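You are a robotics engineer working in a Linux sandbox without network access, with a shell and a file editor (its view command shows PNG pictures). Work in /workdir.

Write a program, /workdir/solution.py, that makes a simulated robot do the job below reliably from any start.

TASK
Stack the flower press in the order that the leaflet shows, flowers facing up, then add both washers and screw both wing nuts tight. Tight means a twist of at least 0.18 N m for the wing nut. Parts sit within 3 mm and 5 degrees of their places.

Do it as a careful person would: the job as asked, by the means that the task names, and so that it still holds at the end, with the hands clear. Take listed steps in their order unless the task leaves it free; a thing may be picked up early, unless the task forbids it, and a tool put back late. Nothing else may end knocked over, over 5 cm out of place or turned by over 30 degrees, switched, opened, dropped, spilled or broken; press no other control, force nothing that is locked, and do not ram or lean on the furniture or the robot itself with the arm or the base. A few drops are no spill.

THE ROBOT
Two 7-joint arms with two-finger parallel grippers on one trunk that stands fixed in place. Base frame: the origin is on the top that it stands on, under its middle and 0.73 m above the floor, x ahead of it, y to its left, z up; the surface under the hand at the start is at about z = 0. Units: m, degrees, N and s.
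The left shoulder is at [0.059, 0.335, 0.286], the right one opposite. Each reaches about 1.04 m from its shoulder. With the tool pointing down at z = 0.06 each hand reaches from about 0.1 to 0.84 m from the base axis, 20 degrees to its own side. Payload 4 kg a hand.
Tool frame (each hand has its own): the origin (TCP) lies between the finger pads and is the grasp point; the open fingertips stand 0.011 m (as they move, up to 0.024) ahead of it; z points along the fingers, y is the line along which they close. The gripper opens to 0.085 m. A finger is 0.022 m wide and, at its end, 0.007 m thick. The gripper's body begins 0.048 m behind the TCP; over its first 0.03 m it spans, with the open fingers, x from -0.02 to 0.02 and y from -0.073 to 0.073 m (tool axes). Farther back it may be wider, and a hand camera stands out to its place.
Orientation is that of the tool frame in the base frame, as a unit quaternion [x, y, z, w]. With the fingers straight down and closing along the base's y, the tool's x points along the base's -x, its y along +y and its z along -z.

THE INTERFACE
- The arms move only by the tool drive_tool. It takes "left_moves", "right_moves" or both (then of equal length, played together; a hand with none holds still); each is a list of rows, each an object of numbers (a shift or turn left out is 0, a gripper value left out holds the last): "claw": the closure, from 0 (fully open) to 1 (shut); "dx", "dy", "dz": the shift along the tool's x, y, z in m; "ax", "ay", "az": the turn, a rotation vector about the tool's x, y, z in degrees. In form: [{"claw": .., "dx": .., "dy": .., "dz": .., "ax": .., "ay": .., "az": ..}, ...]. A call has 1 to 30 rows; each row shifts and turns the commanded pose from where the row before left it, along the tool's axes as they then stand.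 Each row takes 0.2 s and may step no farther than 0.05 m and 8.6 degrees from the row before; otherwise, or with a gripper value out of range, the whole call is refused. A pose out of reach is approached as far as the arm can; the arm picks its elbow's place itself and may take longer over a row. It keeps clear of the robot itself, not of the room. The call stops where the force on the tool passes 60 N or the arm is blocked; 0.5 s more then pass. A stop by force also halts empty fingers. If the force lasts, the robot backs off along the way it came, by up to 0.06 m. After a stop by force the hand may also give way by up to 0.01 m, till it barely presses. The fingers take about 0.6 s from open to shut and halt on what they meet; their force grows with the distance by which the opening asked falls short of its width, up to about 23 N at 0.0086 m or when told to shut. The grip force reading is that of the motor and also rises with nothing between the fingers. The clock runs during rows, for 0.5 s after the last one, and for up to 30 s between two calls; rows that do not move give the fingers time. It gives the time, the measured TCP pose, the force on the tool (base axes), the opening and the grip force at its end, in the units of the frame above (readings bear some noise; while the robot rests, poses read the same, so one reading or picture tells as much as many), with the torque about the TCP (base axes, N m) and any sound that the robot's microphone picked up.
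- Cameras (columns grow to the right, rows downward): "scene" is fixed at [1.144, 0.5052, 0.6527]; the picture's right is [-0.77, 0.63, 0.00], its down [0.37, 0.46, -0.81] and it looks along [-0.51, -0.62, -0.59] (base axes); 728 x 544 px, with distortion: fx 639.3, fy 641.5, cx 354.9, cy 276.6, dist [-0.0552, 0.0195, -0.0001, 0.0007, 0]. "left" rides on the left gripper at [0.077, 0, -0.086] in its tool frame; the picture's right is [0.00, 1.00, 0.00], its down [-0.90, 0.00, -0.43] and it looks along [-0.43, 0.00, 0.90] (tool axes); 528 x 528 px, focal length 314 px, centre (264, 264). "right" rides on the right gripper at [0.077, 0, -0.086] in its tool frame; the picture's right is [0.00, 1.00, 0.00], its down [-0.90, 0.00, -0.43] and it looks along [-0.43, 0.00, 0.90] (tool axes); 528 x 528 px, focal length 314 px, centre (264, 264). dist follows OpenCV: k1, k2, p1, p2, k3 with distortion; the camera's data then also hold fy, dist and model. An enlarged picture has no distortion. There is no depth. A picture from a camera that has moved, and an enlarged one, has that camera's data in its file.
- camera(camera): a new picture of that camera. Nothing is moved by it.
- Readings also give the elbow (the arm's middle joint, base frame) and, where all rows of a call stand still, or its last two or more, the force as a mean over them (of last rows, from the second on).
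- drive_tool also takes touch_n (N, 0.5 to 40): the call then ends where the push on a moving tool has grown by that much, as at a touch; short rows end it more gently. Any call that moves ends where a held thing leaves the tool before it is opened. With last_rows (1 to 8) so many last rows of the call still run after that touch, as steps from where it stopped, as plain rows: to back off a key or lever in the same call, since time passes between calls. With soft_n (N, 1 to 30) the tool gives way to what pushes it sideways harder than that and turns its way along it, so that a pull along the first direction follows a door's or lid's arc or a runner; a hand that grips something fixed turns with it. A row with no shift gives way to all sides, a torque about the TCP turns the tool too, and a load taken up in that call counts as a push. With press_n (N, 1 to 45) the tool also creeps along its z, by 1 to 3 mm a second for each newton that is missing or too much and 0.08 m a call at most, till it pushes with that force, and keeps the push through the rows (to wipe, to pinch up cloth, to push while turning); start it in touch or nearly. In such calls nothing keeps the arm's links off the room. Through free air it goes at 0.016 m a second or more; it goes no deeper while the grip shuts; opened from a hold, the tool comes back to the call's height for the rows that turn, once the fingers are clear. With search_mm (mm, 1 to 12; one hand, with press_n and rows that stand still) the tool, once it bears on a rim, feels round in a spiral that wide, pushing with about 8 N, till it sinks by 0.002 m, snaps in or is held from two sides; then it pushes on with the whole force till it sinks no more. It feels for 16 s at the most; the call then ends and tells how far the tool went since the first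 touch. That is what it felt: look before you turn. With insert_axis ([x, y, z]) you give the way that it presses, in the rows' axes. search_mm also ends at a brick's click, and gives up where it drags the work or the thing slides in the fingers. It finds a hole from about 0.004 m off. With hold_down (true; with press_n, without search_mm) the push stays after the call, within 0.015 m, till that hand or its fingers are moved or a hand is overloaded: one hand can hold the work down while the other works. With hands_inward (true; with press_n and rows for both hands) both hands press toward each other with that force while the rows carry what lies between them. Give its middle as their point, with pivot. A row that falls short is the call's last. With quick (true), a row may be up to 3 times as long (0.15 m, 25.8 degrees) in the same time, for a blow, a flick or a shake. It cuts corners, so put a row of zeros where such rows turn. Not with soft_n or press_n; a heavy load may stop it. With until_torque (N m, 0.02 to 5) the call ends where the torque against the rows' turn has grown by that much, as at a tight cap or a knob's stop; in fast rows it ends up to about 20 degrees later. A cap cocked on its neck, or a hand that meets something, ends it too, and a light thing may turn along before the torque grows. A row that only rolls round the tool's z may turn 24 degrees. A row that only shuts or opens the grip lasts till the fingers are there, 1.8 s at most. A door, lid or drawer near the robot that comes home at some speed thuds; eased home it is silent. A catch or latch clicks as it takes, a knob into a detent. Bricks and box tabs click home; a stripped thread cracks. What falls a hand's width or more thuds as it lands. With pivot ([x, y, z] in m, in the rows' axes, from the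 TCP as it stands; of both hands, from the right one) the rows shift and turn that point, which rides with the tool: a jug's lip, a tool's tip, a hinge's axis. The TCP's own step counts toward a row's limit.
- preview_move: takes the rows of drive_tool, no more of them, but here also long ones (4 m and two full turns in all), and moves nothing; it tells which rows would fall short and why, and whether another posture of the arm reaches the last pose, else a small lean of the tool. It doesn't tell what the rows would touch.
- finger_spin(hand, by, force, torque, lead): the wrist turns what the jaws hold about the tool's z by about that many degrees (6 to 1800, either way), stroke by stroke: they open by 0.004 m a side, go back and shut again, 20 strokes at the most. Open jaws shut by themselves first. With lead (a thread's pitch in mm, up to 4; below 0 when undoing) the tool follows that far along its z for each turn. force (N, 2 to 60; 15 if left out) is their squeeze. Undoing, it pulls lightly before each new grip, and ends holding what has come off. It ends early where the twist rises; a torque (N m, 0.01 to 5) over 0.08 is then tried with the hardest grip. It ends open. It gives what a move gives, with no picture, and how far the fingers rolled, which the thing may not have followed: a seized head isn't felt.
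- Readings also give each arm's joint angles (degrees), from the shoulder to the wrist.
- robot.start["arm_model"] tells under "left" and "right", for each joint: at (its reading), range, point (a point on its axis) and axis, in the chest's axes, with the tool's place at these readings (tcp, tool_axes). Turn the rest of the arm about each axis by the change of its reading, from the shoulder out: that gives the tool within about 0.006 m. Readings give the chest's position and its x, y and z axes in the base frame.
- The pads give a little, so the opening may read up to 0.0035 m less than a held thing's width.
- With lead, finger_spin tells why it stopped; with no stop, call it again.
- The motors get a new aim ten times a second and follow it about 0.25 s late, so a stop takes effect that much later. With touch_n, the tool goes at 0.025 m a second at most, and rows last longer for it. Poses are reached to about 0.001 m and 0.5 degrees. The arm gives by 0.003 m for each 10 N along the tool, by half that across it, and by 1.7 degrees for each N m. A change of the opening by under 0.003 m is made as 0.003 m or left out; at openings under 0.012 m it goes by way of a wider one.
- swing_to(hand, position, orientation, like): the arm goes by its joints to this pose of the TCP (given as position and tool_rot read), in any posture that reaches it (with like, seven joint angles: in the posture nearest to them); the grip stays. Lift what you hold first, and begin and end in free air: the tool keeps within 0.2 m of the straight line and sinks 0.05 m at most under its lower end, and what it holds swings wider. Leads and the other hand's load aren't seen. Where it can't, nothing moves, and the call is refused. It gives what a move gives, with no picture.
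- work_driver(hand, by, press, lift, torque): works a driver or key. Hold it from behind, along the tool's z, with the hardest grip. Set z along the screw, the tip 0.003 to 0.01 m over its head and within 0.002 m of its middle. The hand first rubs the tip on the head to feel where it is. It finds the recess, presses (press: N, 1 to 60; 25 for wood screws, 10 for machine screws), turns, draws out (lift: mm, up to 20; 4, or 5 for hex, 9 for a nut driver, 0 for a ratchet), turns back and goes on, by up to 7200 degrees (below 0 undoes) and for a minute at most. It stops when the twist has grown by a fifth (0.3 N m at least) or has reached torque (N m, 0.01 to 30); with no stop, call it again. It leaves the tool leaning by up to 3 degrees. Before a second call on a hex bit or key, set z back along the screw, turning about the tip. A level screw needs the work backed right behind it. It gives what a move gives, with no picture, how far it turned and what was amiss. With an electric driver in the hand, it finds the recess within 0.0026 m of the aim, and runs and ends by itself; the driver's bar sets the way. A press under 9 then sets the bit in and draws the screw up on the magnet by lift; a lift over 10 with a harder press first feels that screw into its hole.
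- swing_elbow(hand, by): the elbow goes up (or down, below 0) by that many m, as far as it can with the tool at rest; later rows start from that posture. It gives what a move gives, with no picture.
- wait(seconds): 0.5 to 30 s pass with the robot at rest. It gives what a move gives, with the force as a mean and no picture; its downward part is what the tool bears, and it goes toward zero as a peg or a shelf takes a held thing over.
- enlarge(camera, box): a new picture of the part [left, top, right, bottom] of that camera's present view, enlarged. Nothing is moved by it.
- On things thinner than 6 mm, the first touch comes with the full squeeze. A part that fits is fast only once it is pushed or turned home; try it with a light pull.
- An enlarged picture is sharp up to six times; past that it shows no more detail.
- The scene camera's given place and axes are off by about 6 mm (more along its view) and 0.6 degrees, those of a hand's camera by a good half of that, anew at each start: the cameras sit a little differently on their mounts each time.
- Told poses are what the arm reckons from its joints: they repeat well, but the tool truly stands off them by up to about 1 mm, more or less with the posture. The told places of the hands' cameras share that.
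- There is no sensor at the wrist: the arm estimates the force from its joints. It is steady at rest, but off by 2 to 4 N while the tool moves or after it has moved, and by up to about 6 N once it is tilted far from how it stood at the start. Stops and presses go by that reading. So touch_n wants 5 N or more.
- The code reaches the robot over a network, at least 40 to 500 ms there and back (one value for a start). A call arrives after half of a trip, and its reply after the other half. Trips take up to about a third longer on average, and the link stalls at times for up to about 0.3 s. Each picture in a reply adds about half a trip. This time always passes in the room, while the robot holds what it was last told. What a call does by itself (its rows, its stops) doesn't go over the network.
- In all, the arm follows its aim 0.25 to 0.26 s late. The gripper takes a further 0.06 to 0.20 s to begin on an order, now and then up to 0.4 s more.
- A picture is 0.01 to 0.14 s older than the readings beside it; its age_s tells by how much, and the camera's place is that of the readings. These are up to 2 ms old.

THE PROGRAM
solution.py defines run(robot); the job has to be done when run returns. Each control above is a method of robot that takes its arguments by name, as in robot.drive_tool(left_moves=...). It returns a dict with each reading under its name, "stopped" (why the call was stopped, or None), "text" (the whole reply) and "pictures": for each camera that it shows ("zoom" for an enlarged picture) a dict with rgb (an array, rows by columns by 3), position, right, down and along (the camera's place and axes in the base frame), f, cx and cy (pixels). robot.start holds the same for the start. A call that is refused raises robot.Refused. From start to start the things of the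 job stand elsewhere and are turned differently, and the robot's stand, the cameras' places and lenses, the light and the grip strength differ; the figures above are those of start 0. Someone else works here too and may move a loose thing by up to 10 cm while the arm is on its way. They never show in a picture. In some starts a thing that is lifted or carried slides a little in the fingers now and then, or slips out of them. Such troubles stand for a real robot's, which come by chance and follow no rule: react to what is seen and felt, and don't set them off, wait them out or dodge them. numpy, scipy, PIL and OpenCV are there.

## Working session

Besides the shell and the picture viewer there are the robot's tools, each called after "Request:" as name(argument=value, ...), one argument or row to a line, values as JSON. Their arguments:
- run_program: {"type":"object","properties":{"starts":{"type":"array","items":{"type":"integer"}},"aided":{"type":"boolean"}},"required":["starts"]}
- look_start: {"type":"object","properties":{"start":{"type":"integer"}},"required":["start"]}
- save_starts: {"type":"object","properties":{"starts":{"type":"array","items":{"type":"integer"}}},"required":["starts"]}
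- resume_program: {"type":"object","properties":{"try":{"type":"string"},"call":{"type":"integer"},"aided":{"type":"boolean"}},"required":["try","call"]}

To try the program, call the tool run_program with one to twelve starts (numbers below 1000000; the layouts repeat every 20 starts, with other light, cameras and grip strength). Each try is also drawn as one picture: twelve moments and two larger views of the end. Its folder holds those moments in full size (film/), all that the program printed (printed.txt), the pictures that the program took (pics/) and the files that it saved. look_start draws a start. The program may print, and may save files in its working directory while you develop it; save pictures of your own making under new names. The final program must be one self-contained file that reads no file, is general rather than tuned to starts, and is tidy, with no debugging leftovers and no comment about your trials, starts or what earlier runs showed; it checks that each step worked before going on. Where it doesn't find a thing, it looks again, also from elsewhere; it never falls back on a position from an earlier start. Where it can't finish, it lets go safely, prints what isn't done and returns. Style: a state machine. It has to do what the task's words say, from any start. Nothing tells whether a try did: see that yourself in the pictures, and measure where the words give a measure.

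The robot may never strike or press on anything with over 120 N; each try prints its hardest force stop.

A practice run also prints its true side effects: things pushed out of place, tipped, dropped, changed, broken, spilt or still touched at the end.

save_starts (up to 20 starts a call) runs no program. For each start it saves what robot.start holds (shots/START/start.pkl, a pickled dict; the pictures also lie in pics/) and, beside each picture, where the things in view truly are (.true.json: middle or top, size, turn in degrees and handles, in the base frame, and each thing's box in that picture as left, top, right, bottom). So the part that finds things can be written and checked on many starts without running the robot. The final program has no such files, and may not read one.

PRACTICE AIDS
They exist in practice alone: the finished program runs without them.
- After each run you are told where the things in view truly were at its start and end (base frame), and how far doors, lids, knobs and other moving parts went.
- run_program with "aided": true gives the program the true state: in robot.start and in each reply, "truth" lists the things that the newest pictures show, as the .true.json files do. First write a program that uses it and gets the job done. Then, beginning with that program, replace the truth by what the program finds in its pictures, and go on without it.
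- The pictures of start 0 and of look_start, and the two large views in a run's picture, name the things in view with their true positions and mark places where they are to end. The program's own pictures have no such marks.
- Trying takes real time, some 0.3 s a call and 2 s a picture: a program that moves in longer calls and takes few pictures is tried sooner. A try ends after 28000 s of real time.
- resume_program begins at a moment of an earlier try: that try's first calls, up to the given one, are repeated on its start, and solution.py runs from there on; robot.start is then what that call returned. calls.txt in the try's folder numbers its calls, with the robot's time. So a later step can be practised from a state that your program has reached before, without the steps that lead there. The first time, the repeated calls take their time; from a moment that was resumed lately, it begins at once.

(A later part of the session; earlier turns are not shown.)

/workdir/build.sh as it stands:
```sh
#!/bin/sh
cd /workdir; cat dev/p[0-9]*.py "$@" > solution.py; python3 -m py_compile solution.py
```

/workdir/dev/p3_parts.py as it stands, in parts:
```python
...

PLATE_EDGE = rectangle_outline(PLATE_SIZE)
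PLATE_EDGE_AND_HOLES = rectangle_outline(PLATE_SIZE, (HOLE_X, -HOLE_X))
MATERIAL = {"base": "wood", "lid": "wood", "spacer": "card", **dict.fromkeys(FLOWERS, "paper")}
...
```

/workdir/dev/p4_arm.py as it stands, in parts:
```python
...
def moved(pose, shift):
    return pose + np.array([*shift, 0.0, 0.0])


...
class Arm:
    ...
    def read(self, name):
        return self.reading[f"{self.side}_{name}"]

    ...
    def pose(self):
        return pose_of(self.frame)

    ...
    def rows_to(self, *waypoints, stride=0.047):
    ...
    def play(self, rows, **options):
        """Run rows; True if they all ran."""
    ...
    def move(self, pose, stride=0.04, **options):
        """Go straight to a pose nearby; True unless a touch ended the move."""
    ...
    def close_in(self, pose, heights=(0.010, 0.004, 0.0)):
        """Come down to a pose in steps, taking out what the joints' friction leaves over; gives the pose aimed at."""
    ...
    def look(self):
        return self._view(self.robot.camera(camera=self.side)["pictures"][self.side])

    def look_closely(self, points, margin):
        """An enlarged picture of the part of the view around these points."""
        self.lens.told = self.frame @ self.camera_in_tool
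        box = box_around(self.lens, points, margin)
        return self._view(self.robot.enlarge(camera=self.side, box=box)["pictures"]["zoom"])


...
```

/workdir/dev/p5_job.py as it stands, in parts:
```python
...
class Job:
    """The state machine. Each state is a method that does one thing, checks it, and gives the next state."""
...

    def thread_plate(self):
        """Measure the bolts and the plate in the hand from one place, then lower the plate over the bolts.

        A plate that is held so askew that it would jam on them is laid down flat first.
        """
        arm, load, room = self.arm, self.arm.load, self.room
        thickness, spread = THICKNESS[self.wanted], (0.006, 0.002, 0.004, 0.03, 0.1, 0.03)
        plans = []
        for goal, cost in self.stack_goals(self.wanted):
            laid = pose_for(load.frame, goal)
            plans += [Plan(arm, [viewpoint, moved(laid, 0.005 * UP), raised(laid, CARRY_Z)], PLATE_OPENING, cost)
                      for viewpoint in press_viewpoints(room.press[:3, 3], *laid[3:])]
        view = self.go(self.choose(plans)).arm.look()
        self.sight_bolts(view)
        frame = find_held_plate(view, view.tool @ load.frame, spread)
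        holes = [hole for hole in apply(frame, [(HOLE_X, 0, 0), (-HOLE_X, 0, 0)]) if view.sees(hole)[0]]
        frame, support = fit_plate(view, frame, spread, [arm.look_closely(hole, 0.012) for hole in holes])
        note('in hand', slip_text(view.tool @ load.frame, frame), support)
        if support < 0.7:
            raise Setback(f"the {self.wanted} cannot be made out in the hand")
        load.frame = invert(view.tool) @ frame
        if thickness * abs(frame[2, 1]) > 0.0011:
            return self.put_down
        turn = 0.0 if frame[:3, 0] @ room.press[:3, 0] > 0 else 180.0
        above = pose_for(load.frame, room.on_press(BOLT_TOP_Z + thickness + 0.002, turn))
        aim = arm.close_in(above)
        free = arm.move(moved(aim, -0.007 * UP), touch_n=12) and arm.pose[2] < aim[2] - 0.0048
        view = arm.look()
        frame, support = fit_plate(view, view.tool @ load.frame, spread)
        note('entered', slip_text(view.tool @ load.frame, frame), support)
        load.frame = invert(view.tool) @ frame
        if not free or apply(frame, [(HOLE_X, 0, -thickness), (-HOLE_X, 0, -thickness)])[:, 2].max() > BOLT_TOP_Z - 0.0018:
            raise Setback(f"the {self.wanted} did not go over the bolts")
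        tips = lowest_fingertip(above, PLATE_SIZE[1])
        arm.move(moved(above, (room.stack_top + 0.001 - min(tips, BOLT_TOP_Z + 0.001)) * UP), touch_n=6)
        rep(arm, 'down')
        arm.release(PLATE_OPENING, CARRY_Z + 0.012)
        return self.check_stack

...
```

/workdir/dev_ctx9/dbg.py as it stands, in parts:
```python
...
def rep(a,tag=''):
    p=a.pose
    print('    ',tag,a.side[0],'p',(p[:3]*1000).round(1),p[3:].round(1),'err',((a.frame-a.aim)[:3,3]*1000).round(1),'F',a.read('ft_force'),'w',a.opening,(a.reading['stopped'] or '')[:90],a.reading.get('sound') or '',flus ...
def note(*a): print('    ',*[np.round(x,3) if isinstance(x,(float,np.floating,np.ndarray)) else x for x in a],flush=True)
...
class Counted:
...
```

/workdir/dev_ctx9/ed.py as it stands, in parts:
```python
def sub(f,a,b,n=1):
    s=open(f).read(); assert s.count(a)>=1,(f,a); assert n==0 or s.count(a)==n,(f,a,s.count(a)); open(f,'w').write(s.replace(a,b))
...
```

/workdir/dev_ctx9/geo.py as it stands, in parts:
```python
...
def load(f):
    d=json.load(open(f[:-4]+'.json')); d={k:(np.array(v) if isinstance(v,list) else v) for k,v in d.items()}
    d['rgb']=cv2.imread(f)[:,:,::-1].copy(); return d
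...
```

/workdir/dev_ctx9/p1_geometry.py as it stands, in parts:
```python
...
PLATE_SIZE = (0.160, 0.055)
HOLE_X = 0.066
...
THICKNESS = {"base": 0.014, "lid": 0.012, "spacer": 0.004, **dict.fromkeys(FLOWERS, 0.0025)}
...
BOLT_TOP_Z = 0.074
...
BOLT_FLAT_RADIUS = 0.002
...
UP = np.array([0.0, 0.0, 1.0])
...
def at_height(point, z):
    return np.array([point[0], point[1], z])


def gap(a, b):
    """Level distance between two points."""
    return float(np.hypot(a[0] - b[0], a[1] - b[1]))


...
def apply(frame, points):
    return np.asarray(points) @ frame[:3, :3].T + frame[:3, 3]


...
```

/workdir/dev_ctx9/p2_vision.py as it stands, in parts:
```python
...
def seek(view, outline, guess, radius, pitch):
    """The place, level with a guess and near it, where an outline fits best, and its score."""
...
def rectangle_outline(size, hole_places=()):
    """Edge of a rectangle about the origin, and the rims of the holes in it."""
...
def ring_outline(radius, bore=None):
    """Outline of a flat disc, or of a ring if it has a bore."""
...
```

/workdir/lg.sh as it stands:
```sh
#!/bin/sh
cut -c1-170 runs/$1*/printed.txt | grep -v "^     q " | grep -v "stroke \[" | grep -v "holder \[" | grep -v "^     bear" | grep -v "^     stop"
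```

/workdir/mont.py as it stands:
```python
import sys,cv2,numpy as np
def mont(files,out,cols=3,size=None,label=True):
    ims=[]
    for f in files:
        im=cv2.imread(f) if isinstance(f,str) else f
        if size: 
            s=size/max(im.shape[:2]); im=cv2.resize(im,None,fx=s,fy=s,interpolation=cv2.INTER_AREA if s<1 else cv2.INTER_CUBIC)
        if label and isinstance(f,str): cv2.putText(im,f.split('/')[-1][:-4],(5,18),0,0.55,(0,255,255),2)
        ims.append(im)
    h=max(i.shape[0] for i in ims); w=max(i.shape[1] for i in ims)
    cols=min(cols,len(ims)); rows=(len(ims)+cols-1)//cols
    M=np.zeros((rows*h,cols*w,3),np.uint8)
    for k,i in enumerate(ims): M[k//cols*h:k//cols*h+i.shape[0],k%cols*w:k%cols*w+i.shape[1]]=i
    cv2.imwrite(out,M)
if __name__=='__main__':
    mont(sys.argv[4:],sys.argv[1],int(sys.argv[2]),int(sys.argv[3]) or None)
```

Request:
run_program(
  starts=[127],
  aided=true,
)

```text
start 127: the program ran to its end; ended at 80 s after 62 calls; force stops 0; side effects: none; picture: runs/037_start127/film.png
truly, at the start (base frame, m): press base middle [0.483, -0.055, 0.041], turned 155.0 degrees; cardboard spacer middle [0.758, -0.119, 0.017], turned 133.0 degrees; fern blotter middle [0.316, 0.203, 0.016], turned 136.0 degrees; cardboard spacer middle [0.256, 0.143, 0.017], turned 134.0 degrees; poppy blotter middle [0.698, -0.179, 0.016], turned 133.0 degrees; cardboard spacer middle [0.638, -0.239, 0.017], turned 136.0 degrees; marigold blotter middle [0.196, 0.083, 0.016], turned 134.0 degrees; cardboard spacer middle [0.377, 0.263, 0.017], turned 133.0 degrees; lavender blotter middle [0.578, -0.299, 0.016], turned 136.0 degrees; cardboard spacer middle [0.567, 0.072, 0.017], turned 134.0 degrees; press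 lid middle [0.387, -0.108, 0.021], turned 135.0 degrees; washer middle [0.615, -0.071, 0.016], turned 135.0 degrees; washer middle [0.424, 0.12, 0.016], turned 135.0 degrees; wing nut middle [0.553, -0.004, 0.015], turned 20.0 degrees; wing nut middle [0.492, 0.187, 0.015], turned 72.0 degrees; flower press leaflet middle [0.303, -0.234, 0.133], turned 135.0 degrees
truly, at the end (base frame, m): press base middle [0.483, -0.054, 0.041], turned 155.0 degrees; cardboard spacer middle [0.758, -0.119, 0.017], turned 133.0 degrees; fern blotter middle [0.316, 0.203, 0.016], turned 136.0 degrees; cardboard spacer middle [0.256, 0.143, 0.017], turned 134.0 degrees; poppy blotter middle [0.698, -0.179, 0.016], turned 133.0 degrees; cardboard spacer middle [0.638, -0.239, 0.017], turned 136.0 degrees; marigold blotter middle [0.196, 0.083, 0.016], turned 134.0 degrees; cardboard spacer middle [0.377, 0.263, 0.017], turned 133.0 degrees; lavender blotter middle [0.578, -0.299, 0.016], turned 136.0 degrees; cardboard spacer middle [0.484, -0.054, 0.024], turned 155.0 degrees; press lid middle [0.387, -0.108, 0.021], turned 135.0 degrees; washer middle [0.615, -0.071, 0.016], turned 135.0 degrees; washer middle [0.424, 0.12, 0.016], turned 135.0 degrees; wing nut middle [0.551, -0.004, 0.015], turned 20.0 degrees; wing nut middle [0.493, 0.19, 0.014], turned 72.0 degrees; blue project board middle [0.477, -0.018, 0.008], turned 135.0 degrees
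80, 28, -64, 74, 25, 93, 70] swivel 34 [ 0.7 -0.4  0.2] [-0.1 -0.2 -0. ]
     q l [19, 56, -55, 58, 43, 84, 117] swivel 46 [-0.1 -0.1  0.9] [-0.3  0.2 -0. ]
     bolts [-0.288  1.261] 133.576 155.147
     q l [17, 49, -42, 75, 33, 68, 54] swivel 32 [-0.6  0.4  0.6] [-0.  -0.1  0.1]
     bolts [-0.1   -1.864] 133.723 155.25
     q l [31, 38, -22, 79, 14, 66, -30] swivel 16 [ 0.4  0.2 -0.4] [0.1 0.1 0.1]
     bolts [ 2.048 -1.254] 133.477 155.158
     q l [48, 45, 3, 68, -2, 66, -110] swivel 0 [-0.2  0.5 -0.2] [ 0. -0.  0.]
     bolts [0.456 2.039] 134.651 155.261
     calibrated left [-0.618 -0.483  2.678] [-0.249 -0.143 -0.055] 0.419 8 [ 0.484 -0.054] 155.203
> take_plate ('spacer', 0) t 55.2 n 42 cpu 10
     plan left [  0.566   0.072   0.116 314.411   0.   ] 0.662
     q l [14, 48, -25, 75, 21, 62, 4] swivel 20 [ 0.1  0.1 -0.5] [0.2 0.2 0.3]
     stock spacer 568,72,18.9 y135 t0 s1.97
     grip [  0.568   0.072   0.03  314.572   0.   ] 5 0.0
        move [568.2  72.4  52. ] [314.57   0.  ] -> [567.7  72.6  51.9] [-45.28  -0.04] [1.2, 0.5, 0.6] True
        move [568.2  72.4  30. ] [314.57   0.  ] -> [568.4  72.7  30.3] [-45.28  -0.09] [-0.6, 2.1, 1.3] True
     grasp l p [568.3  72.8  30.2] [-45.3  -0.1] err [0.1 0.4 0.2] F [-0.5, 2.0, 1.4] w 0.0552  
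> thread_plate ('spacer', 0) t 67.2 n 48 cpu 12
     plan left [  0.472   0.028   0.174 -24.652   0.002] 0.695
     q l [23, 36, -22, 84, 15, 62, -23] swivel 16 [0.6 0.2 0.1] [0.1 0.1 0.1]
     bolts [ 0.605 -0.221] 131.539 155.23
     in hand [ 0.6  0.4 -0.5] [0.2 0.  0.1] 0.987
        move [485.3 -54.  101.8] [-24.77  -0.04] -> [485.1 -54.  102.9] [-24.71   0.11] [0.3, 1.6, 0.1] True
        move [485.4 -54.   95. ] [-24.82  -0.17] -> [486.1 -53.5  95.7] [-24.71   0.11] [-0.1, 0.2, 1.1] True
        move [484.8 -54.4  91.1] [-24.87  -0.29] -> [485.3 -53.9  91.7] [-24.71  -0.38] [0.6, 0.1, 1.3] True
        move [484.9 -54.4  84.1] [-24.82  -0.31] -> [484.4 -53.8  84.4] [-24.71  -0.38] [-0.2, 0.7, 1.4] True
     entered [0.  0.2 0.1] [-0.9  0.1  0. ] 1.0
        move [485.3 -54.   42.6] [-24.77  -0.04] -> [485.1 -53.8  42.5] [-24.71   0.  ] [1.1, 0.9, 1.5] True
     down l p [485.1 -53.8  42.5] [-24.7   0. ] err [-0.2  0.2 -0.1] F [1.1, 0.9, 1.5] w 0.0552  
        move [485.3 -54.  128. ] [-24.72  -0.01] -> [485.1 -54.1 128. ] [-24.71   0.  ] [-0.4, 2.2, -0.2] True
> check_stack ('spacer', 0) t 80.2 n 61 cpu 12
     top spacer spacer 0.0 [-0.6 -0.8  0.1] [-0.1  0.2  0.2] 0.924
     STEP DONE 1 job62.pkl
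```

```bash
cd /workdir; ls runs/037_start127/pics | grep png | tail -8 | tr '\n' ' '; for f in $(ls runs/037_start127/pics/*_left.json | tail -4); do echo $f $(python3 -c "import json;d=json.load(open('$f'));print(d['position'],d['along'])"); done;  for n in 051 059 070 073 085; do f=runs/036_start127/pics/${n}_left.json; echo $f $(python3 -c "import json;d=json.load(open('$f'));print(d['position'],d['along'])"); done; sed -n 48,64p runs/037_start127/calls.txt; diff <(sed -n '/def thread_plate/,/def check_stack/p' runs/036_start127/solution.py) <(sed -n '/def thread_plate/,/def check_stack/p' runs/037_start127/solution.py); grep -c . runs/036_start127/printed.txt; grep -A9 "^> thread_plate" runs/036_start127/printed.txt | grep -v "plan\|bolts \[" | cut -c1-130 | sed -n 40,170p
```

```text
049_zoom.png 051_left.png 059_left.png 060_zoom.png 061_zoom.png 062_zoom.png 068_left.png 073_left.png runs/037_start127/pics/051_left.json [0.6193, 0.0168, 0.2039] [-0.2954, 0.3101, -0.9037]
runs/037_start127/pics/059_left.json [0.5425, -0.0046, 0.2614] [-0.3884, 0.1787, -0.904]
runs/037_start127/pics/068_left.json [0.5552, -0.0863, 0.1714] [-0.395, 0.1834, -0.9002]
runs/037_start127/pics/073_left.json [0.555, -0.0862, 0.2155] [-0.3892, 0.1795, -0.9035]
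runs/036_start127/pics/051_left.json [0.6202, 0.017, 0.2036] [-0.2975, 0.3099, -0.903]
runs/036_start127/pics/059_left.json [0.5423, -0.0047, 0.2606] [-0.3892, 0.1817, -0.903]
runs/036_start127/pics/070_left.json [0.5554, -0.0869, 0.1767] [-0.3878, 0.1818, -0.9037]
runs/036_start127/pics/073_left.json [0.5439, -0.0049, 0.2621] [-0.3879, 0.1805, -0.9039]
runs/036_start127/pics/085_left.json [0.5549, -0.0884, 0.1762] [-0.3857, 0.1839, -0.9041]
48 67.2 s drive_tool
49 69.2 s drive_tool
50 69.3 s camera
51 69.5 s enlarge
52 69.6 s enlarge
53 70.0 s enlarge
54 72.0 s drive_tool
55 72.8 s drive_tool
56 74.4 s drive_tool
57 75.2 s drive_tool
58 75.3 s camera
59 77.6 s drive_tool
60 78.8 s drive_tool
61 80.2 s drive_tool
62 80.2 s camera
479
--
> thread_plate ('spacer', 0) t 229.0 n 161 cpu 50
     q r [-12, 48, -67, 90, 46, 73, 94] swivel 48 [ 0.2  1.9 -0.6] [ 0.3 -0.2  0. ]
     in hand [-0.  -1.3  0.3] [1.  0.  0.5] 0.96
     entered [-0.  -0.  -0.2] [-0.5 -0.4  0.1] 0.96
     down r p [485.2 -55.1  41.9] [154.9   0.4] err [ 0.3 -0.3 -0.7] F [-2.5, -0.4, 0.9] w 0.0547  
> check_stack ('spacer', 0) t 242.0 n 174 cpu 51
     top spacer spacer 0.0 [-0.2 -0.2 -0.3] [0.2 0.1 0. ] 0.875
     STEP DONE 1 job175.pkl
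--
> thread_plate ('fern', 0) t 251.3 n 181 cpu 52
     q r [-12, 48, -67, 90, 46, 73, 93] swivel 48 [-1.3 -0.8  0.1] [ 0.1 -0.   0.2]
     in hand [-0.7  0.3  0. ] [ 0.2  0.2 -0. ] 0.974
     entered [-0.  -0.   0.1] [ 0.2 -0.2  0. ] 1.0
     down r p [483.8 -54.5  46.3] [155.5   0.5] err [-0.6 -0.1 -0.3] F [-0.9, -0.3, 1.2] w 0.0547  
> check_stack ('fern', 0) t 264.4 n 196 cpu 52
     top fern fern 0.0 [ 0.5 -0.2  0.3] [-0.3 -0.   0.5] 0.924
     STEP DONE 2 job197.pkl
--
> thread_plate ('spacer', 0) t 282.5 n 204 cpu 54
     q l [19, 37, -28, 84, 19, 63, -27] swivel 18 [-0.3 -0.3  0.3] [ 0.   0.  -0.1]
     in hand [ 0.5  1.2 -0.6] [0.7 0.3 0.1] 0.936
     entered [0.  0.1 0.1] [-0.2  0.1  0.1] 0.987
Setback: the spacer did not go over the bolts.
> recover ('spacer', 0) t 291.5 n 216 cpu 54
> thread_plate ('spacer', 0) t 292.4 n 217 cpu 54
     q l [19, 38, -28, 83, 18, 64, -26] swivel 20 [ 0.  -0.3 -0.3] [-0.2 -0.2 -0.1]
     in hand [-0.  -0.1 -0.1] [ 0.2  0.2 -0.1] 0.974
     entered [0.  0.  0.1] [-0.2  0.1  0.1] 0.987
Setback: the spacer did not go over the bolts.
> recover ('spacer', 0) t 298.9 n 228 cpu 55
> thread_plate ('spacer', 0) t 299.8 n 229 cpu 55
     q l [28, 62, -61, 49, 51, 88, 135] swivel 56 [ 0.5  0.6 -0.6] [-0.  0. -0.]
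     in hand [-0.   0.3 -0.1] [-1.8 -0.1 -0. ] 0.885
     entered [-0.1 -0.1  0.4] [ 0.4 -0.   0. ] 0.987
     down l p [483.8 -54.7  48.9] [155.5  -0.7] err [-0.1  0.4 -0.3] F [0.3, 0.9, 0.9] w 0.0552  
> check_stack ('spacer', 0) t 318.6 n 244 cpu 56
     top spacer spacer 0.0 [ 0.6  0.1 -0.6] [0.5 0.9 0.2] 0.924
     STEP DONE 3 job245.pkl
--
> thread_plate ('poppy', 0) t 336.1 n 252 cpu 57
     q r [54, 36, 10, 84, 4, 58, -73] swivel -6 [-1.3 -0.2  0.3] [-0.4 -0.   0.1]
     in hand [ 0.5  0.1 -0.1] [-0.1 -0.1 -0. ] 1.0
     entered [0.  0.1 0.1] [-0. -0.  0.] 1.0
Setback: the poppy did not go over the bolts.
> recover ('poppy', 0) t 343.6 n 263 cpu 58
> thread_plate ('poppy', 0) t 345.3 n 264 cpu 58
     q r [54, 36, 10, 84, 4, 57, -73] swivel -6 [-0.9 -0.5  1.3] [-0.1  0.2 -0.2]
     in hand [-0.1 -0.  -0.2] [-0.4  0.  -0. ] 1.0
     entered [0.1 0.  0.2] [0.1 0.1 0. ] 1.0
     down r p [482.1 -53.5  53.6] [-24.6  10.3] err [-0.5 -0.1 -0.8] F [-1.2, -0.8, 1.0] w 0.0547  
> check_stack ('poppy', 0) t 356.6 n 279 cpu 58
     top poppy poppy 0.0 [-0.2 -0.2  0.3] [0.2 0.5 0.3] 0.979
     STEP DONE 4 job280.pkl
--
> thread_plate ('spacer', 0) t 365.7 n 286 cpu 60
     q r [44, 38, 5, 77, -3, 65, -64] swivel -2 [-0.9 -0.1 -0.3] [ 0.   0.2 -0.1]
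     in hand [ 1.1 -0.3  0.7] [0.4 0.3 0. ] 0.973
     entered [0.  0.  0.1] [-0.1 -0.3  0. ] 1.0
Setback: the spacer did not go over the bolts.
> recover ('spacer', 0) t 373.0 n 296 cpu 60
> thread_plate ('spacer', 0) t 373.9 n 297 cpu 60
     q r [44, 38, 5, 76, -3, 65, -63] swivel -2 [-0.3 -0.3 -0.1] [-0.2 -0.1  0. ]
     in hand [-0.1  0.  -0.1] [-0.   0.2 -0. ] 0.973
     entered [0.1 0.  0.1] [-0.1 -0.1  0. ] 0.986
     down r p [486.9 -54.9  55.3] [-25.    0.1] err [ 0.4  0.1 -0.3] F [-1.1, -0.8, -0.1] w 0.0547  
> check_stack ('spacer', 0) t 384.7 n 310 cpu 60
     top spacer spacer 0.0 [ 0.5  0.1 -0.6] [-0.1 -0.1  0.7] 0.896
     STEP DONE 5 job311.pkl
--
> thread_plate ('marigold', 0) t 395.3 n 317 cpu 62
     q r [44, 38, 5, 76, -3, 65, -63] swivel -2 [-1.2 -0.3  0. ] [-0.1  0.1 -0. ]
     in hand [ 0.6 -0.   0.1] [ 0.1 -0.1  0.1] 1.0
     entered [0.  0.1 0.1] [-0.3  0.   0. ] 0.973
     down r p [488.1 -54.8  59.6] [-24.5   0.1] err [ 0.2  0.5 -0. ] F [-2.5, -0.3, 1.0] w 0.0547  
> check_stack ('marigold', 0) t 409.7 n 332 cpu 62
     top marigold marigold 0.0 [-0.9 -0.5 -0. ] [-0.2  0.3 -0. ] 0.931
     STEP DONE 6 job333.pkl
--
> thread_plate ('spacer', 0) t 429.7 n 341 cpu 64
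     q l [20, 48, -32, 64, 20, 83, -24] swivel 26 [-0.7  0.4  0.1] [ 0.1 -0.3 -0.2]
     in hand [ 1.   0.2 -0.4] [ 1.1 -0.2  0.1] 0.905
     entered [-0.5  0.2  0.2] [-1.2 -0.3 -0. ] 0.876
Setback: the spacer did not go over the bolts.
> recover ('spacer', 0) t 437.3 n 353 cpu 65
> thread_plate ('spacer', 0) t 438.2 n 354 cpu 65
     q l [23, 56, -63, 68, 56, 76, 123] swivel 52 [0.3 0.6 0.3] [-0.1  0.  -0.2]
     in hand [ 0.6  0.1 -0.2] [ 0.  -0.3  0. ] 0.895
     entered [-1.7  0.1  0.2] [-0.4  0.3  0.1] 0.733
     down l p [482.8 -53.5  62.5] [155.6  -9.5] err [-0.2  0.5 -0.8] F [2.0, 1.1, 0.9] w 0.0547  
> check_stack ('spacer', 0) t 452.5 n 368 cpu 65
     top spacer spacer 0.0 [ 2.1 -0.8 -0.2] [0.7 1.2 0.3] 0.833
     STEP DONE 7 job369.pkl
--
> thread_plate ('lavender', 0) t 470.0 n 376 cpu 67
     q r [19, 46, -43, 75, 31, 71, -87] swivel 32 [-0.2 -0.3  1.5] [-0.2  0.  -0.1]
     in hand [0.6 0.1 0.1] [-0.5 -0.1  0.1] 1.0
     entered [ 0.  -0.   0.1] [ 0.4 -0.2  0. ] 0.962
     down r p [487.5 -54.6  67.1] [-24.6   0. ] err [0.3 0.4 1. ] F [-1.2, 0.6, 0.3] w 0.0547  
> check_stack ('lavender', 0) t 482.9 n 391 cpu 67
     top lavender lavender 0.0 [-0.5 -0.8 -0.3] [0.2 0.2 0.3] 0.944
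     STEP DONE 8 job392.pkl
--
> thread_plate ('spacer', 0) t 499.7 n 399 cpu 69
     q l [68, 28, 9, 113, 37, 20, -69] swivel -4 [ 0.5 -0.  -0.2] [-0.1  0.3 -0.3]
     in hand [ 0.6 -0.2 -0.3] [1.  0.1 0. ] 1.0
     entered [0.1 0.  1. ] [-0.4 -0.4  0. ] 0.912
     down l p [478.5 -49.5  71.3] [-24.4  27.8] err [-0.4  0.6  0.8] F [-0.7, 0.5, 2.0] w 0.0547  
> check_stack ('spacer', 0) t 511.8 n 412 cpu 70
     top spacer spacer 0.0 [-0.5 -0.1  0.4] [-0.2 -0.3 -0. ] 0.905
     STEP DONE 9 job413.pkl
--
> thread_plate ('lid', 0) t 520.9 n 419 cpu 71
     q l [22, 37, -23, 83, 15, 63, -24] swivel 16 [ 0.  -0.5 -0.7] [-0.   0.  -0.1]
     in hand [ 0.7  0.3 -0.8] [0.3 0.5 0.3] 1.0
     entered [ 0.  -0.1  0.2] [0.3 0.1 0. ] 1.0
Setback: the lid did not go over the bolts.
> recover ('lid', 0) t 528.0 n 430 cpu 71
> thread_plate ('lid', 0) t 529.0 n 431 cpu 71
     q l [22, 37, -22, 82, 14, 64, -22] swivel 16 [-0.3 -0.9 -0.7] [-0.1 -0.1  0.3]
     in hand [-0.   0.1 -0.2] [-0.7  0.2 -0. ] 0.987
     entered [ 0.1 -0.1  0.2] [0.4 0.5 0.1] 0.974
     down l p [488.5 -52.4  76.1] [-25.2  -1.1] err [-0.5  1.1 -0.8] F [0.8, 0.5, -1.1] w 0.0547  
> check_stack ('lid', 0) t 540.0 n 444 cpu 72
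     top lid lid 0.0 [-1.  -1.2 -1. ] [ 0.3 -0.  -0.1] 0.924
     STEP DONE 10 job445.pkl
```

```bash
cd /workdir; cat > /tmp/ed1.py <<'EOF'
exec(open('dev/ed.py').read())
sub(p5,'''        aim = arm.close_in(above)
        free = arm.move(moved(aim, -0.007 * UP), touch_n=12) and arm.pose[2] < aim[2] - 0.0048
        view = arm.look()
''','''        aim, free = arm.close_in(above), False
        for attempt in range(2):
            miss = self.miss_at_hole()
            if attempt or np.linalg.norm(miss) > 0.0004:
                above, aim = moved(above, miss), moved(aim, miss)
                arm.play(arm.rows_to(moved(aim, 0.003 * UP), aim))
            free = arm.move(moved(aim, -0.007 * UP), touch_n=12) and arm.pose[2] < aim[2] - 0.0048
            rep(arm, 'entry')
            if free:
                break
        view = arm.look()
''')
sub(p5,'''    def thread_plate(self):
''','''    def miss_at_hole(self):
        """How far the bolt under the camera stands off its hole in the held plate, if it can be seen through it."""
        arm, eye = self.arm, (self.arm.frame @ self.arm.camera_in_tool)[:3, 3]
        hole = min(apply(arm.frame @ arm.load.frame, HOLES - THICKNESS[self.wanted] * UP), key=lambda hole: gap(hole, eye))
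        top, score = seek(arm.look_closely(hole, 0.008), ring_outline(BOLT_FLAT_RADIUS), at_height(hole, BOLT_TOP_Z), 0.002, 0.0001)
        note('miss', (top - hole) * 1000, score, gap(hole, eye))
        return at_height(top - hole, 0.0) * (score > 0.55 and gap(hole, eye) < 0.04)

    def thread_plate(self):
''')
sub(p5,'''apply(frame, [(HOLE_X, 0, 0), (-HOLE_X, 0, 0)])''','''apply(frame, HOLES)''')
sub(p5,'''apply(frame, [(HOLE_X, 0, -thickness), (-HOLE_X, 0, -thickness)])''','''apply(frame, HOLES - thickness * UP)''')
sub(p3,'''PLATE_EDGE = rectangle_outline(PLATE_SIZE)
''','''HOLES = np.array([(HOLE_X, 0.0, 0.0), (-HOLE_X, 0.0, 0.0)])
PLATE_EDGE = rectangle_outline(PLATE_SIZE)
''')
EOF
cat dev/ed.py; python3 /tmp/ed1.py; cat > /tmp/x.py <<'EOF'
class J(Job):
    def step_done(self):
        s=Job.step_done(self); return s if self.done<10 else None
def run(robot):
    job=J(Counted(robot)); job.run(job.next_step)
EOF
./build.sh dev/dbg.py /tmp/x.py
```

```text
def sub(f,a,b,n=1):
    s=open(f).read(); assert s.count(a)>=1,(f,a); assert n==0 or s.count(a)==n,(f,a,s.count(a)); open(f,'w').write(s.replace(a,b))
p1,p2,p3,p4,p5=['dev/p1_geometry.py','dev/p2_vision.py','dev/p3_parts.py','dev/p4_arm.py','dev/p5_job.py']
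```

Request:
run_program(
  starts=[127],
  aided=true,
)

```text
start 127: the program ran to its end; ended at 332 s after 283 calls; force stops 0; side effects: none; picture: runs/038_start127/film.png
truly, at the start (base frame, m): press base middle [0.483, -0.055, 0.041], turned 155.0 degrees; cardboard spacer middle [0.758, -0.119, 0.017], turned 133.0 degrees; fern blotter middle [0.316, 0.203, 0.016], turned 136.0 degrees; cardboard spacer middle [0.256, 0.143, 0.017], turned 134.0 degrees; poppy blotter middle [0.698, -0.179, 0.016], turned 133.0 degrees; cardboard spacer middle [0.638, -0.239, 0.017], turned 136.0 degrees; marigold blotter middle [0.196, 0.083, 0.016], turned 134.0 degrees; cardboard spacer middle [0.377, 0.263, 0.017], turned 133.0 degrees; lavender blotter middle [0.578, -0.299, 0.016], turned 136.0 degrees; cardboard spacer middle [0.567, 0.072, 0.017], turned 134.0 degrees; press lid middle [0.387, -0.108, 0.021], turned 135.0 degrees; washer middle [0.615, -0.071, 0.016], turned 135.0 degrees; washer middle [0.424, 0.12, 0.016], turned 135.0 degrees; wing nut middle [0.553, -0.004, 0.015], turned 20.0 degrees; wing nut middle [0.492, 0.187, 0.015], turned 72.0 degrees; flower press leaflet middle [0.303, -0.234, 0.133], turned 135.0 degrees
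truly, at the end (base frame, m): press base middle [0.483, -0.055, 0.041], turned 155.0 degrees; cardboard spacer middle [0.484, -0.054, 0.049], turned 155.0 degrees; fern blotter middle [0.483, -0.055, 0.027], turned 156.0 degrees; cardboard spacer middle [0.482, -0.055, 0.03], turned 155.0 degrees; poppy blotter middle [0.484, -0.055, 0.033], turned 155.0 degrees; cardboard spacer middle [0.483, -0.055, 0.037], turned 155.0 degrees; marigold blotter middle [0.484, -0.054, 0.04], turned 155.0 degrees; cardboard spacer middle [0.484, -0.054, 0.043], turned 155.0 degrees; lavender blotter middle [0.483, -0.054, 0.046], turned 155.0 degrees; cardboard spacer middle [0.483, -0.055, 0.024], turned 155.0 degrees; press lid middle [0.483, -0.055, 0.057], turned 155.0 degrees; washer middle [0.615, -0.071, 0.016], turned 135.0 degrees; washer middle [0.424, 0.12, 0.016], turned 135.0 degrees; wing nut middle [0.551, -0.004, 0.015], turned 20.0 degrees; wing nut middle [0.491, 0.185, 0.015], turned 72.0 degrees; blue project board middle [0.477, -0.018, 0.008], turned 135.0 degrees
 F [-1.6, 0.6, 0.5] w 0.0547  
> check_stack ('lavender', 0) t 279.3 n 236 cpu 29
     top lavender lavender 0.0 [ 1.  -0.1 -0.4] [-0.1 -0.1  0.3] 0.972
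     STEP DONE 8 job237.pkl
> take_plate ('spacer', 0) t 279.3 n 237 cpu 29
     plan left [  0.753  -0.112   0.116 313.265  28.   ] -0.189
     q r [-47, 17, -6, 75, 2, 88, -69] swivel 4 [-1.1 -1.  -0.2] [ 0.1  0.1 -0.2]
     q l [17, 70, -47, 40, 43, 53, 2] swivel 46 [-0.1 -0.9 -0.4] [ 0.1 -0.1  0.1]
     stock spacer 759,-118,19.3 y134 t0 s1.93
     grip [  0.752  -0.112   0.032 313.667  28.   ] 4 0.0
     grasp l p [ 752.4 -111.3   32.4] [-46.3  28. ] err [0.  0.4 0.3] F [-0.9, 0.6, 1.4] w 0.0552  
> thread_plate ('spacer', 0) t 296.3 n 244 cpu 30
     plan left [  0.376  -0.083   0.141 -24.554  28.251] 0.374
     q l [47, 30, -22, 112, 64, 32, -93] swivel 12 [-0.3 -0.  -1.5] [-0.   0.3 -0.1]
     bolts [-0.163  0.443] 132.32 155.678
     in hand [ 0.   0.6 -1.9] [-0.2  0.4 -0.1] 1.0
     miss [ 0.388 -1.118 -1.121] 0.816 0.047
     entry l p [474.6 -50.7  88.5] [-24.   27.5] err [-0.2  0.4 -0.3] F [-0.4, 0.7, 1.2] w 0.0552  
     entered [0.2 0.  1. ] [-0.2  0.1  0.1] 0.914
     down l p [476.3 -50.9  70.6] [-24.4  28. ] err [ 0.9 -0.4  0.1] F [0.3, 1.4, 1.5] w 0.0552  
> check_stack ('spacer', 0) t 310.0 n 260 cpu 31
     top spacer spacer 0.0 [-1.1 -0.5 -0.1] [-0.1 -0.1  0.1] 0.921
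     STEP DONE 9 job261.pkl
> take_plate ('lid', 0) t 310.0 n 261 cpu 31
     plan left [  0.388  -0.11    0.116 315.415   0.   ] 0.331
     q l [30, 51, -45, 79, 37, 65, -35] swivel 36 [ 0.5 -0.3 -0.3] [ 0. -0. -0.]
     stock lid 388,-109,27.0 y136 t0 s1.94
     grip [  0.388  -0.109   0.037 315.617   0.   ] 5 0.0
     grasp l p [ 388.8 -109.2   37.6] [-44.5   0.1] err [ 0.8 -0.6  0.5] F [-0.3, 0.8, 2.4] w 0.0552  
> thread_plate ('lid', 0) t 319.8 n 267 cpu 32
     plan left [  0.471   0.027   0.174 -24.457   0.117] 0.695
     q l [11, 42, -45, 84, 31, 68, -36] swivel 32 [ 0.4 -0.1  1. ] [ 0.2 -0.1  0.1]
     bolts [1.566 0.206] 131.425 155.67
     in hand [ 0.7  0.9 -0.8] [-0.1  0.5  0. ] 0.987
     miss [-1.546 -0.252 -1.801] 0.744 0.013
     entry l p [485.3 -55.1  92.1] [-24.6  -0.4] err [-0.5  0.2 -0.4] F [1.2, 2.1, 1.3] w 0.0552  
     entered [-0.  -0.   0.2] [-0.1 -0.1  0. ] 0.961
     down l p [485.4 -55.1  77.3] [-24.5  -0.4] err [-0.3 -0.2 -0.1] F [1.1, 1.0, 0.0] w 0.0552  
> check_stack ('lid', 0) t 332.3 n 282 cpu 33
     top lid lid 0.0 [ 0.5  0.8 -0.7] [ 0.3 -0.   0.1] 0.951
     STEP DONE 10 job283.pkl
```

```bash
cd /workdir; grep -E "miss \[|entry |Setback" runs/038_start127/printed.txt | cut -c1-150
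```

```text
     miss [-1.26  -1.439 -3.242] 1.07 0.011
     entry l p [483.9 -55.6  85.3] [-25.    0.1] err [ 0.  -0.1  0.3] F [1.2, 0.4, 0.4] w 0.0547  
     miss [-0.808 -0.738 -2.147] 1.159 0.009
     entry r p [483.  -55.   83.3] [-24.6   0.5] err [-0.3 -0.5 -1. ] F [-1.9, -1.3, 0.4] w 0.0547  
     miss [-1.583 -0.548 -1.994] 1.099 0.01
     entry r p [482.1 -55.7  83.6] [-24.7   0. ] err [-0.5 -0.2 -0.2] F [-0.3, 0.2, 1.6] w 0.0547  
     miss [-0.039 -0.436 -1.622] 1.149 0.011
     entry r p [479.5 -54.1  85.3] [-24.6  10.1] err [-0.4  0.2 -0.3] F [-0.6, -0.2, -1.0] w 0.0547  
     miss [-0.86   0.13  -2.542] 1.154 0.01
     entry r p [483.7 -55.5  84.6] [-24.8   0.3] err [ 0.  -0.5  0.5] F [-0.9, -0.5, 0.0] w 0.0547  
     miss [-0.837 -0.152 -1.933] 1.124 0.01
     entry r p [483.3 -54.9  84.6] [-24.8   0.4] err [ 0.2  0.5 -0.7] F [-1.6, -1.0, 0.7] w 0.0547  
     miss [-1.221 -0.513 -1.623] 0.938 0.029
     entry l p [487.3 -56.6  85.6] [-24.7 -10. ] err [0.1 0.4 0.1] F [0.2, 1.7, -0.2] w 0.0547  
     miss [-1.185  1.234 -2.03 ] 1.074 0.01
     entry r p [483.4 -54.4  84.1] [-24.6  -0.1] err [-0.3 -0.4 -0.1] F [-1.8, 0.6, 0.7] w 0.0547  
     miss [ 0.388 -1.118 -1.121] 0.816 0.047
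     entry l p [474.6 -50.7  88.5] [-24.   27.5] err [-0.2  0.4 -0.3] F [-0.4, 0.7, 1.2] w 0.0552  
     miss [-1.546 -0.252 -1.801] 0.744 0.013
     entry l p [485.3 -55.1  92.1] [-24.6  -0.4] err [-0.5  0.2 -0.4] F [1.2, 2.1, 1.3] w 0.0552  
```

```bash
cd /workdir; sed -i 's/score > 0.55 and gap(hole, eye) < 0.04)/score > 0.55 and gap(hole, eye) < 0.05)/' dev/p5_job.py; ./build.sh dev/dbg.py; rm -rf dev_ctx11; cp -r dev dev_ctx11
```

```text
(no output)
```

Request:
run_program(
  starts=[135],
)

```text
start 135: the program ran to its end; ended at 1372 s after 433 calls; force stops 0; side effects: none; picture: runs/039_start135/film.png
truly, at the start (base frame, m): press base middle [0.513, 0.088, 0.041], turned 135.0 degrees; cardboard spacer middle [0.794, -0.012, 0.017], turned 133.0 degrees; fern blotter middle [0.352, 0.309, 0.016], turned 136.0 degrees; cardboard spacer middle [0.292, 0.249, 0.017], turned 134.0 degrees; poppy blotter middle [0.734, -0.072, 0.016], turned 133.0 degrees; cardboard spacer middle [0.674, -0.133, 0.017], turned 136.0 degrees; marigold blotter middle [0.232, 0.189, 0.016], turned 134.0 degrees; cardboard spacer middle [0.412, 0.369, 0.017], turned 133.0 degrees; lavender blotter middle [0.613, -0.193, 0.016], turned 136.0 degrees; cardboard spacer middle [0.603, 0.179, 0.017], turned 134.0 degrees; press lid middle [0.422, -0.002, 0.021], turned 135.0 degrees; washer middle [0.651, 0.035, 0.016], turned 135.0 degrees; washer middle [0.46, 0.226, 0.016], turned 135.0 degrees; wing nut middle [0.546, -0.072, 0.015], turned 60.0 degrees; wing nut middle [0.341, 0.093, 0.015], turned 133.0 degrees; flower press leaflet middle [0.343, -0.144, 0.133], turned 134.0 degrees
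truly, at the end (base frame, m): press base middle [0.512, 0.088, 0.041], turned 135.0 degrees; cardboard spacer middle [0.794, -0.012, 0.017], turned 133.0 degrees; fern blotter middle [0.512, 0.088, 0.027], turned 135.0 degrees; cardboard spacer middle [0.511, 0.088, 0.031], turned 135.0 degrees; poppy blotter middle [0.734, -0.072, 0.016], turned 133.0 degrees; cardboard spacer middle [0.674, -0.133, 0.017], turned 136.0 degrees; marigold blotter middle [0.232, 0.189, 0.016], turned 134.0 degrees; cardboard spacer middle [0.412, 0.369, 0.017], turned 133.0 degrees; lavender blotter middle [0.613, -0.193, 0.016], turned 136.0 degrees; cardboard spacer middle [0.511, 0.088, 0.024], turned 135.0 degrees; press lid middle [0.292, 0.252, 0.021], turned 134.0 degrees; washer middle [0.651, 0.035, 0.016], turned 135.0 degrees; washer middle [0.46, 0.226, 0.016], turned 135.0 degrees; wing nut middle [0.545, -0.074, 0.015], turned 59.0 degrees; wing nut middle [0.339, 0.095, 0.015], turned 133.0 degrees
 0.744
     q l [-51, 51, -100, 104, 38, 86, 79] swivel 68 [-0.5 -0.1  0.2] [ 0.1 -0.1 -0.1]
     stock marigold 228,190,19.7 y134 t1 s2.01 | lid 288,253,27.6 y134 t1 s1.90 | spacer 407,372,19.1 y133 t1 s1.70
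     plan left [  0.649  -0.013   0.253 -74.     12.   ] 0.287
     q l [-84, 38, -85, 74, 39, 100, 58] swivel 54 [-0.4  0.6 -0.5] [ 0.1 -0.  -0.2]
     q l [15, 54, -39, 39, 23, 83, 36] swivel 34 [-1.1 -1.1 -1.7] [ 0.   0.2 -0.2]
     stock poppy 731,-71,17.8 y134 t1 s2.05 | spacer 671,-132,19.1 y137 t0 s1.91 | lavender 612,-192,19.9 y137 t2 s1.86 | spacer 791,-11,17.3 y134 t1 s1.82
> take_plate ('poppy', 0) t 1309.5 n 418 cpu 443
     plan right [  0.727  -0.067   0.116 133.539 -18.   ] 0.153
     q l [-55, 18, -19, 74, 6, 89, 37] swivel 8 [1.  1.8 0.3] [-0.1 -0.2  0.1]
     q r [17, 73, -60, 34, 74, 90, 87] swivel 58 [ 0.1  1.  -0.2] [ 0.4  0.1 -0.2]
     stock spacer 793,-12,18.8 y133 t1 s1.70 | spacer 673,-132,19.4 y137 t0 s1.70
Setback: the poppy is not where it was seen.
> recover ('poppy', 0) t 1325.8 n 421 cpu 447
> revisit_press ('poppy', 0) t 1331.0 n 422 cpu 447
     plan left [  0.511   0.109   0.159 270.269   0.   ] 1.049
     q r [-84, 37, -84, 74, 38, 99, 59] swivel 52 [ 0.2 -0.6  0.4] [-0.1  0.2  0. ]
     q l [2, 41, -41, 87, 29, 63, 40] swivel 28 [ 2.  -0.1  0.5] [ 0.  -0.   0.2]
> check_stack ('poppy', 0) t 1343.6 n 425 cpu 447
     top poppy spacer 0.0 [ 1.3  1.1 -2.7] [ 0.4 -0.6  0.6] 0.931
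     top spacer spacer 0.0 [ 1.3  1.1 -0.2] [ 0.5 -0.6  0.6] 0.938
> search ('poppy', 0) t 1343.6 n 426 cpu 447
     plan left [  0.698   0.035   0.235 -74.     25.   ] 0.206
     q l [0, 55, -45, 50, 18, 68, 46] swivel 38 [-2.   0.6 -0.6] [-0.  -0.   0.2]
     stock poppy 731,-72,19.0 y133 t1 s2.10 | lavender 613,-192,21.4 y137 t2 s1.97 | spacer 672,-132,20.5 y137 t1 s1.91 | spacer 791,-11,17.8 y133 t1 s1.89 | spacer 924,87,-23.9 y45 t1 s1.44
> take_plate ('poppy', 0) t 1346.8 n 428 cpu 453
     plan right [  0.727  -0.067   0.116 133.326 -18.   ] -0.053
     q l [-59, 18, -24, 75, 7, 88, 46] swivel 10 [-0.8 -0.2  0.2] [ 0.2  0.1 -0.1]
     q r [20, 68, -35, 35, 50, 82, 91] swivel 34 [0.8 0.2 0.4] [ 0.2 -0.  -0.1]
     stock spacer 793,-12,18.9 y133 t0 s1.70 | spacer 674,-132,19.1 y137 t0 s1.69
> finish ('poppy', 0) t 1361.6 n 431 cpu 457
     q r [-65, 20, -35, 74, 12, 89, 82] swivel 16 [ 0.7 -0.  -0.6] [-0.2 -0.2  0.1]
Not done: add poppy, add spacer, add marigold, add lavender, add lid, add washer, add washer, tighten nut 1, tighten nut 2
```

```bash
cd /workdir; ./lg.sh 039_start135 | awk '/STEP DONE 3/{f=1} f' | cut -c1-170 | head -70; ls runs/039_start135/pics | grep png | sed -n 48,80p | tr '\n' ' '
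```

```text
     STEP DONE 3 job122.pkl
> search ('poppy', 0) t 204.3 n 122 cpu 26
     plan right [ 0.627 -0.1    0.253 46.    12.   ] 0.558
     stock spacer 673,-131,18.6 y137 t0 s1.93 | spacer 793,-11,19.0 y133 t0 s1.82
     plan right [ 0.505  0.09   0.258 46.     0.   ] 0.7
     stock lid 422,-1,27.2 y135 t0 s1.91
     plan right [ 0.311  0.205  0.253 46.    12.   ] 0.58
     stock marigold 231,190,18.8 y134 t1 s1.93 | spacer 410,370,18.9 y133 t0 s1.84
> take_plate ('poppy', 0) t 216.8 n 128 cpu 31
     plan right [  0.422  -0.001   0.116 135.495   0.   ] -0.695
     stock lid 422,-1,26.6 y135 t1 s1.89
     grip [  0.422  -0.001   0.037 135.187   0.   ] 5 0.0
     grasp r p [422.   -1.   37.3] [135.3  -0. ] err [-0.2  0.2  0.6] F [2.2, 0.1, -0.2] w 0.0551  
> put_down ('poppy', 0) t 231.5 n 134 cpu 33
     plan right [  0.291   0.25    0.116 134.325   0.128] 0.349
     put down r p [290.6 250.8  37.2] [134.3   0.1] err [0. 0. 0.] F [1.0, 0.1, -0.3] w 0.0551 stopped in row 1 (right hand): the force on the tool changed by as much as 
> take_plate ('poppy', 0) t 240.0 n 139 cpu 33
     plan right [  0.422  -0.001   0.116 135.495   0.   ] 0.171
     stock 
> search ('poppy', 0) t 242.4 n 141 cpu 34
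     plan right [ 0.422 -0.001  0.258 46.     0.   ] 0.678
     stock 
     plan right [ 0.627 -0.1    0.253 46.    12.   ] 0.58
     stock spacer 673,-131,19.2 y137 t0 s1.92 | spacer 793,-11,19.2 y133 t0 s1.81
     plan right [ 0.505  0.09   0.258 46.     0.   ] 0.7
     stock 
     plan right [ 0.311  0.205  0.253 46.    12.   ] 0.58
     stock marigold 231,190,19.1 y134 t1 s1.96 | lid 290,251,27.4 y134 t0 s1.88 | spacer 410,370,19.2 y133 t0 s1.82
> take_plate ('poppy', 0) t 260.6 n 149 cpu 41
     plan right [  0.29    0.251   0.116 134.425   0.   ] -0.694
     stock lid 291,251,26.5 y134 t1 s1.85 | marigold 230,189,15.0 y134 t3 s1.70
     grip [  0.291   0.251   0.037 134.379   0.   ] 3 0.0
     grasp r p [290.9 250.1  36.6] [134.4  -0.1] err [ 0.  -0.7  0. ] F [0.7, -0.3, 0.3] w 0.0547  
> put_down ('poppy', 0) t 274.8 n 155 cpu 43
     plan right [  0.422  -0.002   0.116 135.163   0.385] 0.35
     put down r p [422.   -2.6  36.5] [135.3   0. ] err [0. 0. 0.] F [1.1, -0.3, 0.0] w 0.0547 stopped in row 1 (right hand): the force on the tool changed by as much as 
> take_plate ('poppy', 0) t 284.8 n 160 cpu 43
     plan right [  0.29    0.251   0.116 134.425   0.   ] 0.347
     stock marigold 231,189,16.0 y134 t2 s1.70
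> search ('poppy', 0) t 287.2 n 162 cpu 45
     plan right [ 0.29   0.251  0.258 46.     0.   ] 0.678
     stock marigold 231,190,18.2 y134 t1 s2.06 | lid 422,-2,24.8 y135 t0 s1.61
     plan right [ 0.627 -0.1    0.253 46.    12.   ] 0.58
     stock spacer 673,-132,19.3 y137 t1 s1.91 | spacer 792,-11,19.4 y133 t0 s1.79
     plan right [ 0.505  0.09   0.258 46.     0.   ] 0.7
     stock lid 422,-2,27.3 y135 t0 s1.93
     plan right [ 0.311  0.205  0.253 46.    12.   ] 0.58
     stock spacer 410,370,19.4 y133 t0 s1.83
> take_plate ('poppy', 0) t 304.6 n 170 cpu 51
     plan right [  0.422  -0.002   0.116 135.4     0.   ] -0.707
     stock lid 422,-2,26.5 y135 t0 s1.94
     grip [  0.422  -0.002   0.037 135.403   0.   ] 5 0.0
     grasp r p [421.8  -1.1  36.7] [135.2   0. ] err [-0.   0.9  0.1] F [1.2, -0.6, 0.3] w 0.0551  
> put_down ('poppy', 0) t 319.5 n 176 cpu 53
     plan right [  0.291   0.252   0.116 134.202   0.252] 0.35
     put down r p [291.4 252.7  36.7] [133.9   0.3] err [0.5 0.9 2.5] F [0.6, 0.0, 2.4] w 0.0551  
> take_plate ('poppy', 0) t 329.7 n 181 cpu 54
     plan right [  0.422  -0.002   0.116 135.4     0.   ] 0.151
     stock 
Setback: the poppy is not where it was seen.
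> recover ('poppy', 0) t 332.1 n 183 cpu 55
> revisit_press ('poppy', 0) t 335.6 n 184 cpu 55
     plan left [  0.511   0.109   0.159 270.269   0.   ] 0.791
> check_stack ('poppy', 0) t 344.9 n 186 cpu 55
     top poppy spacer 0.0 [ 1.4  0.8 -2.6] [ 0.7 -0.4  0.6] 0.931
     top spacer spacer 0.0 [ 1.4  0.8 -0.1] [ 0.7 -0.4  0.6] 0.931
> search ('poppy', 0) t 344.9 n 187 cpu 55
     plan left [   0.423   -0.002    0.258 -134.       0.   ] 0.862
     stock 
     plan left [  0.649  -0.013   0.253 -74.     12.   ] 0.396
114_zoom.png 117_left.png 122_left.png 126_right.png 133_right.png 134_zoom.png 135_zoom.png 136_zoom.png 140_zoom.png 143_right.png 148_right.png 150_right.png 153_right.png 155_right.png 158_right.png 170_right.png 172_right.png 175_right.png 177_right.png 179_right.png 182_right.png 194_right.png 196_right.png 199_right.png 201_right.png 203_right.png 205_right.png 218_right.png 222_left.png 224_left.png 227_left.png 230_right.png 233_right.png 
```

```bash
cd /workdir; L=$(ls runs/039_start135/pics/*_right.png | tail -1); python3 mont.py /tmp/m1.png 3 528 runs/039_start135/pics/{126_right,150_right,153_right,155_right,227_left}.png $L
```

```text
(no output)
```

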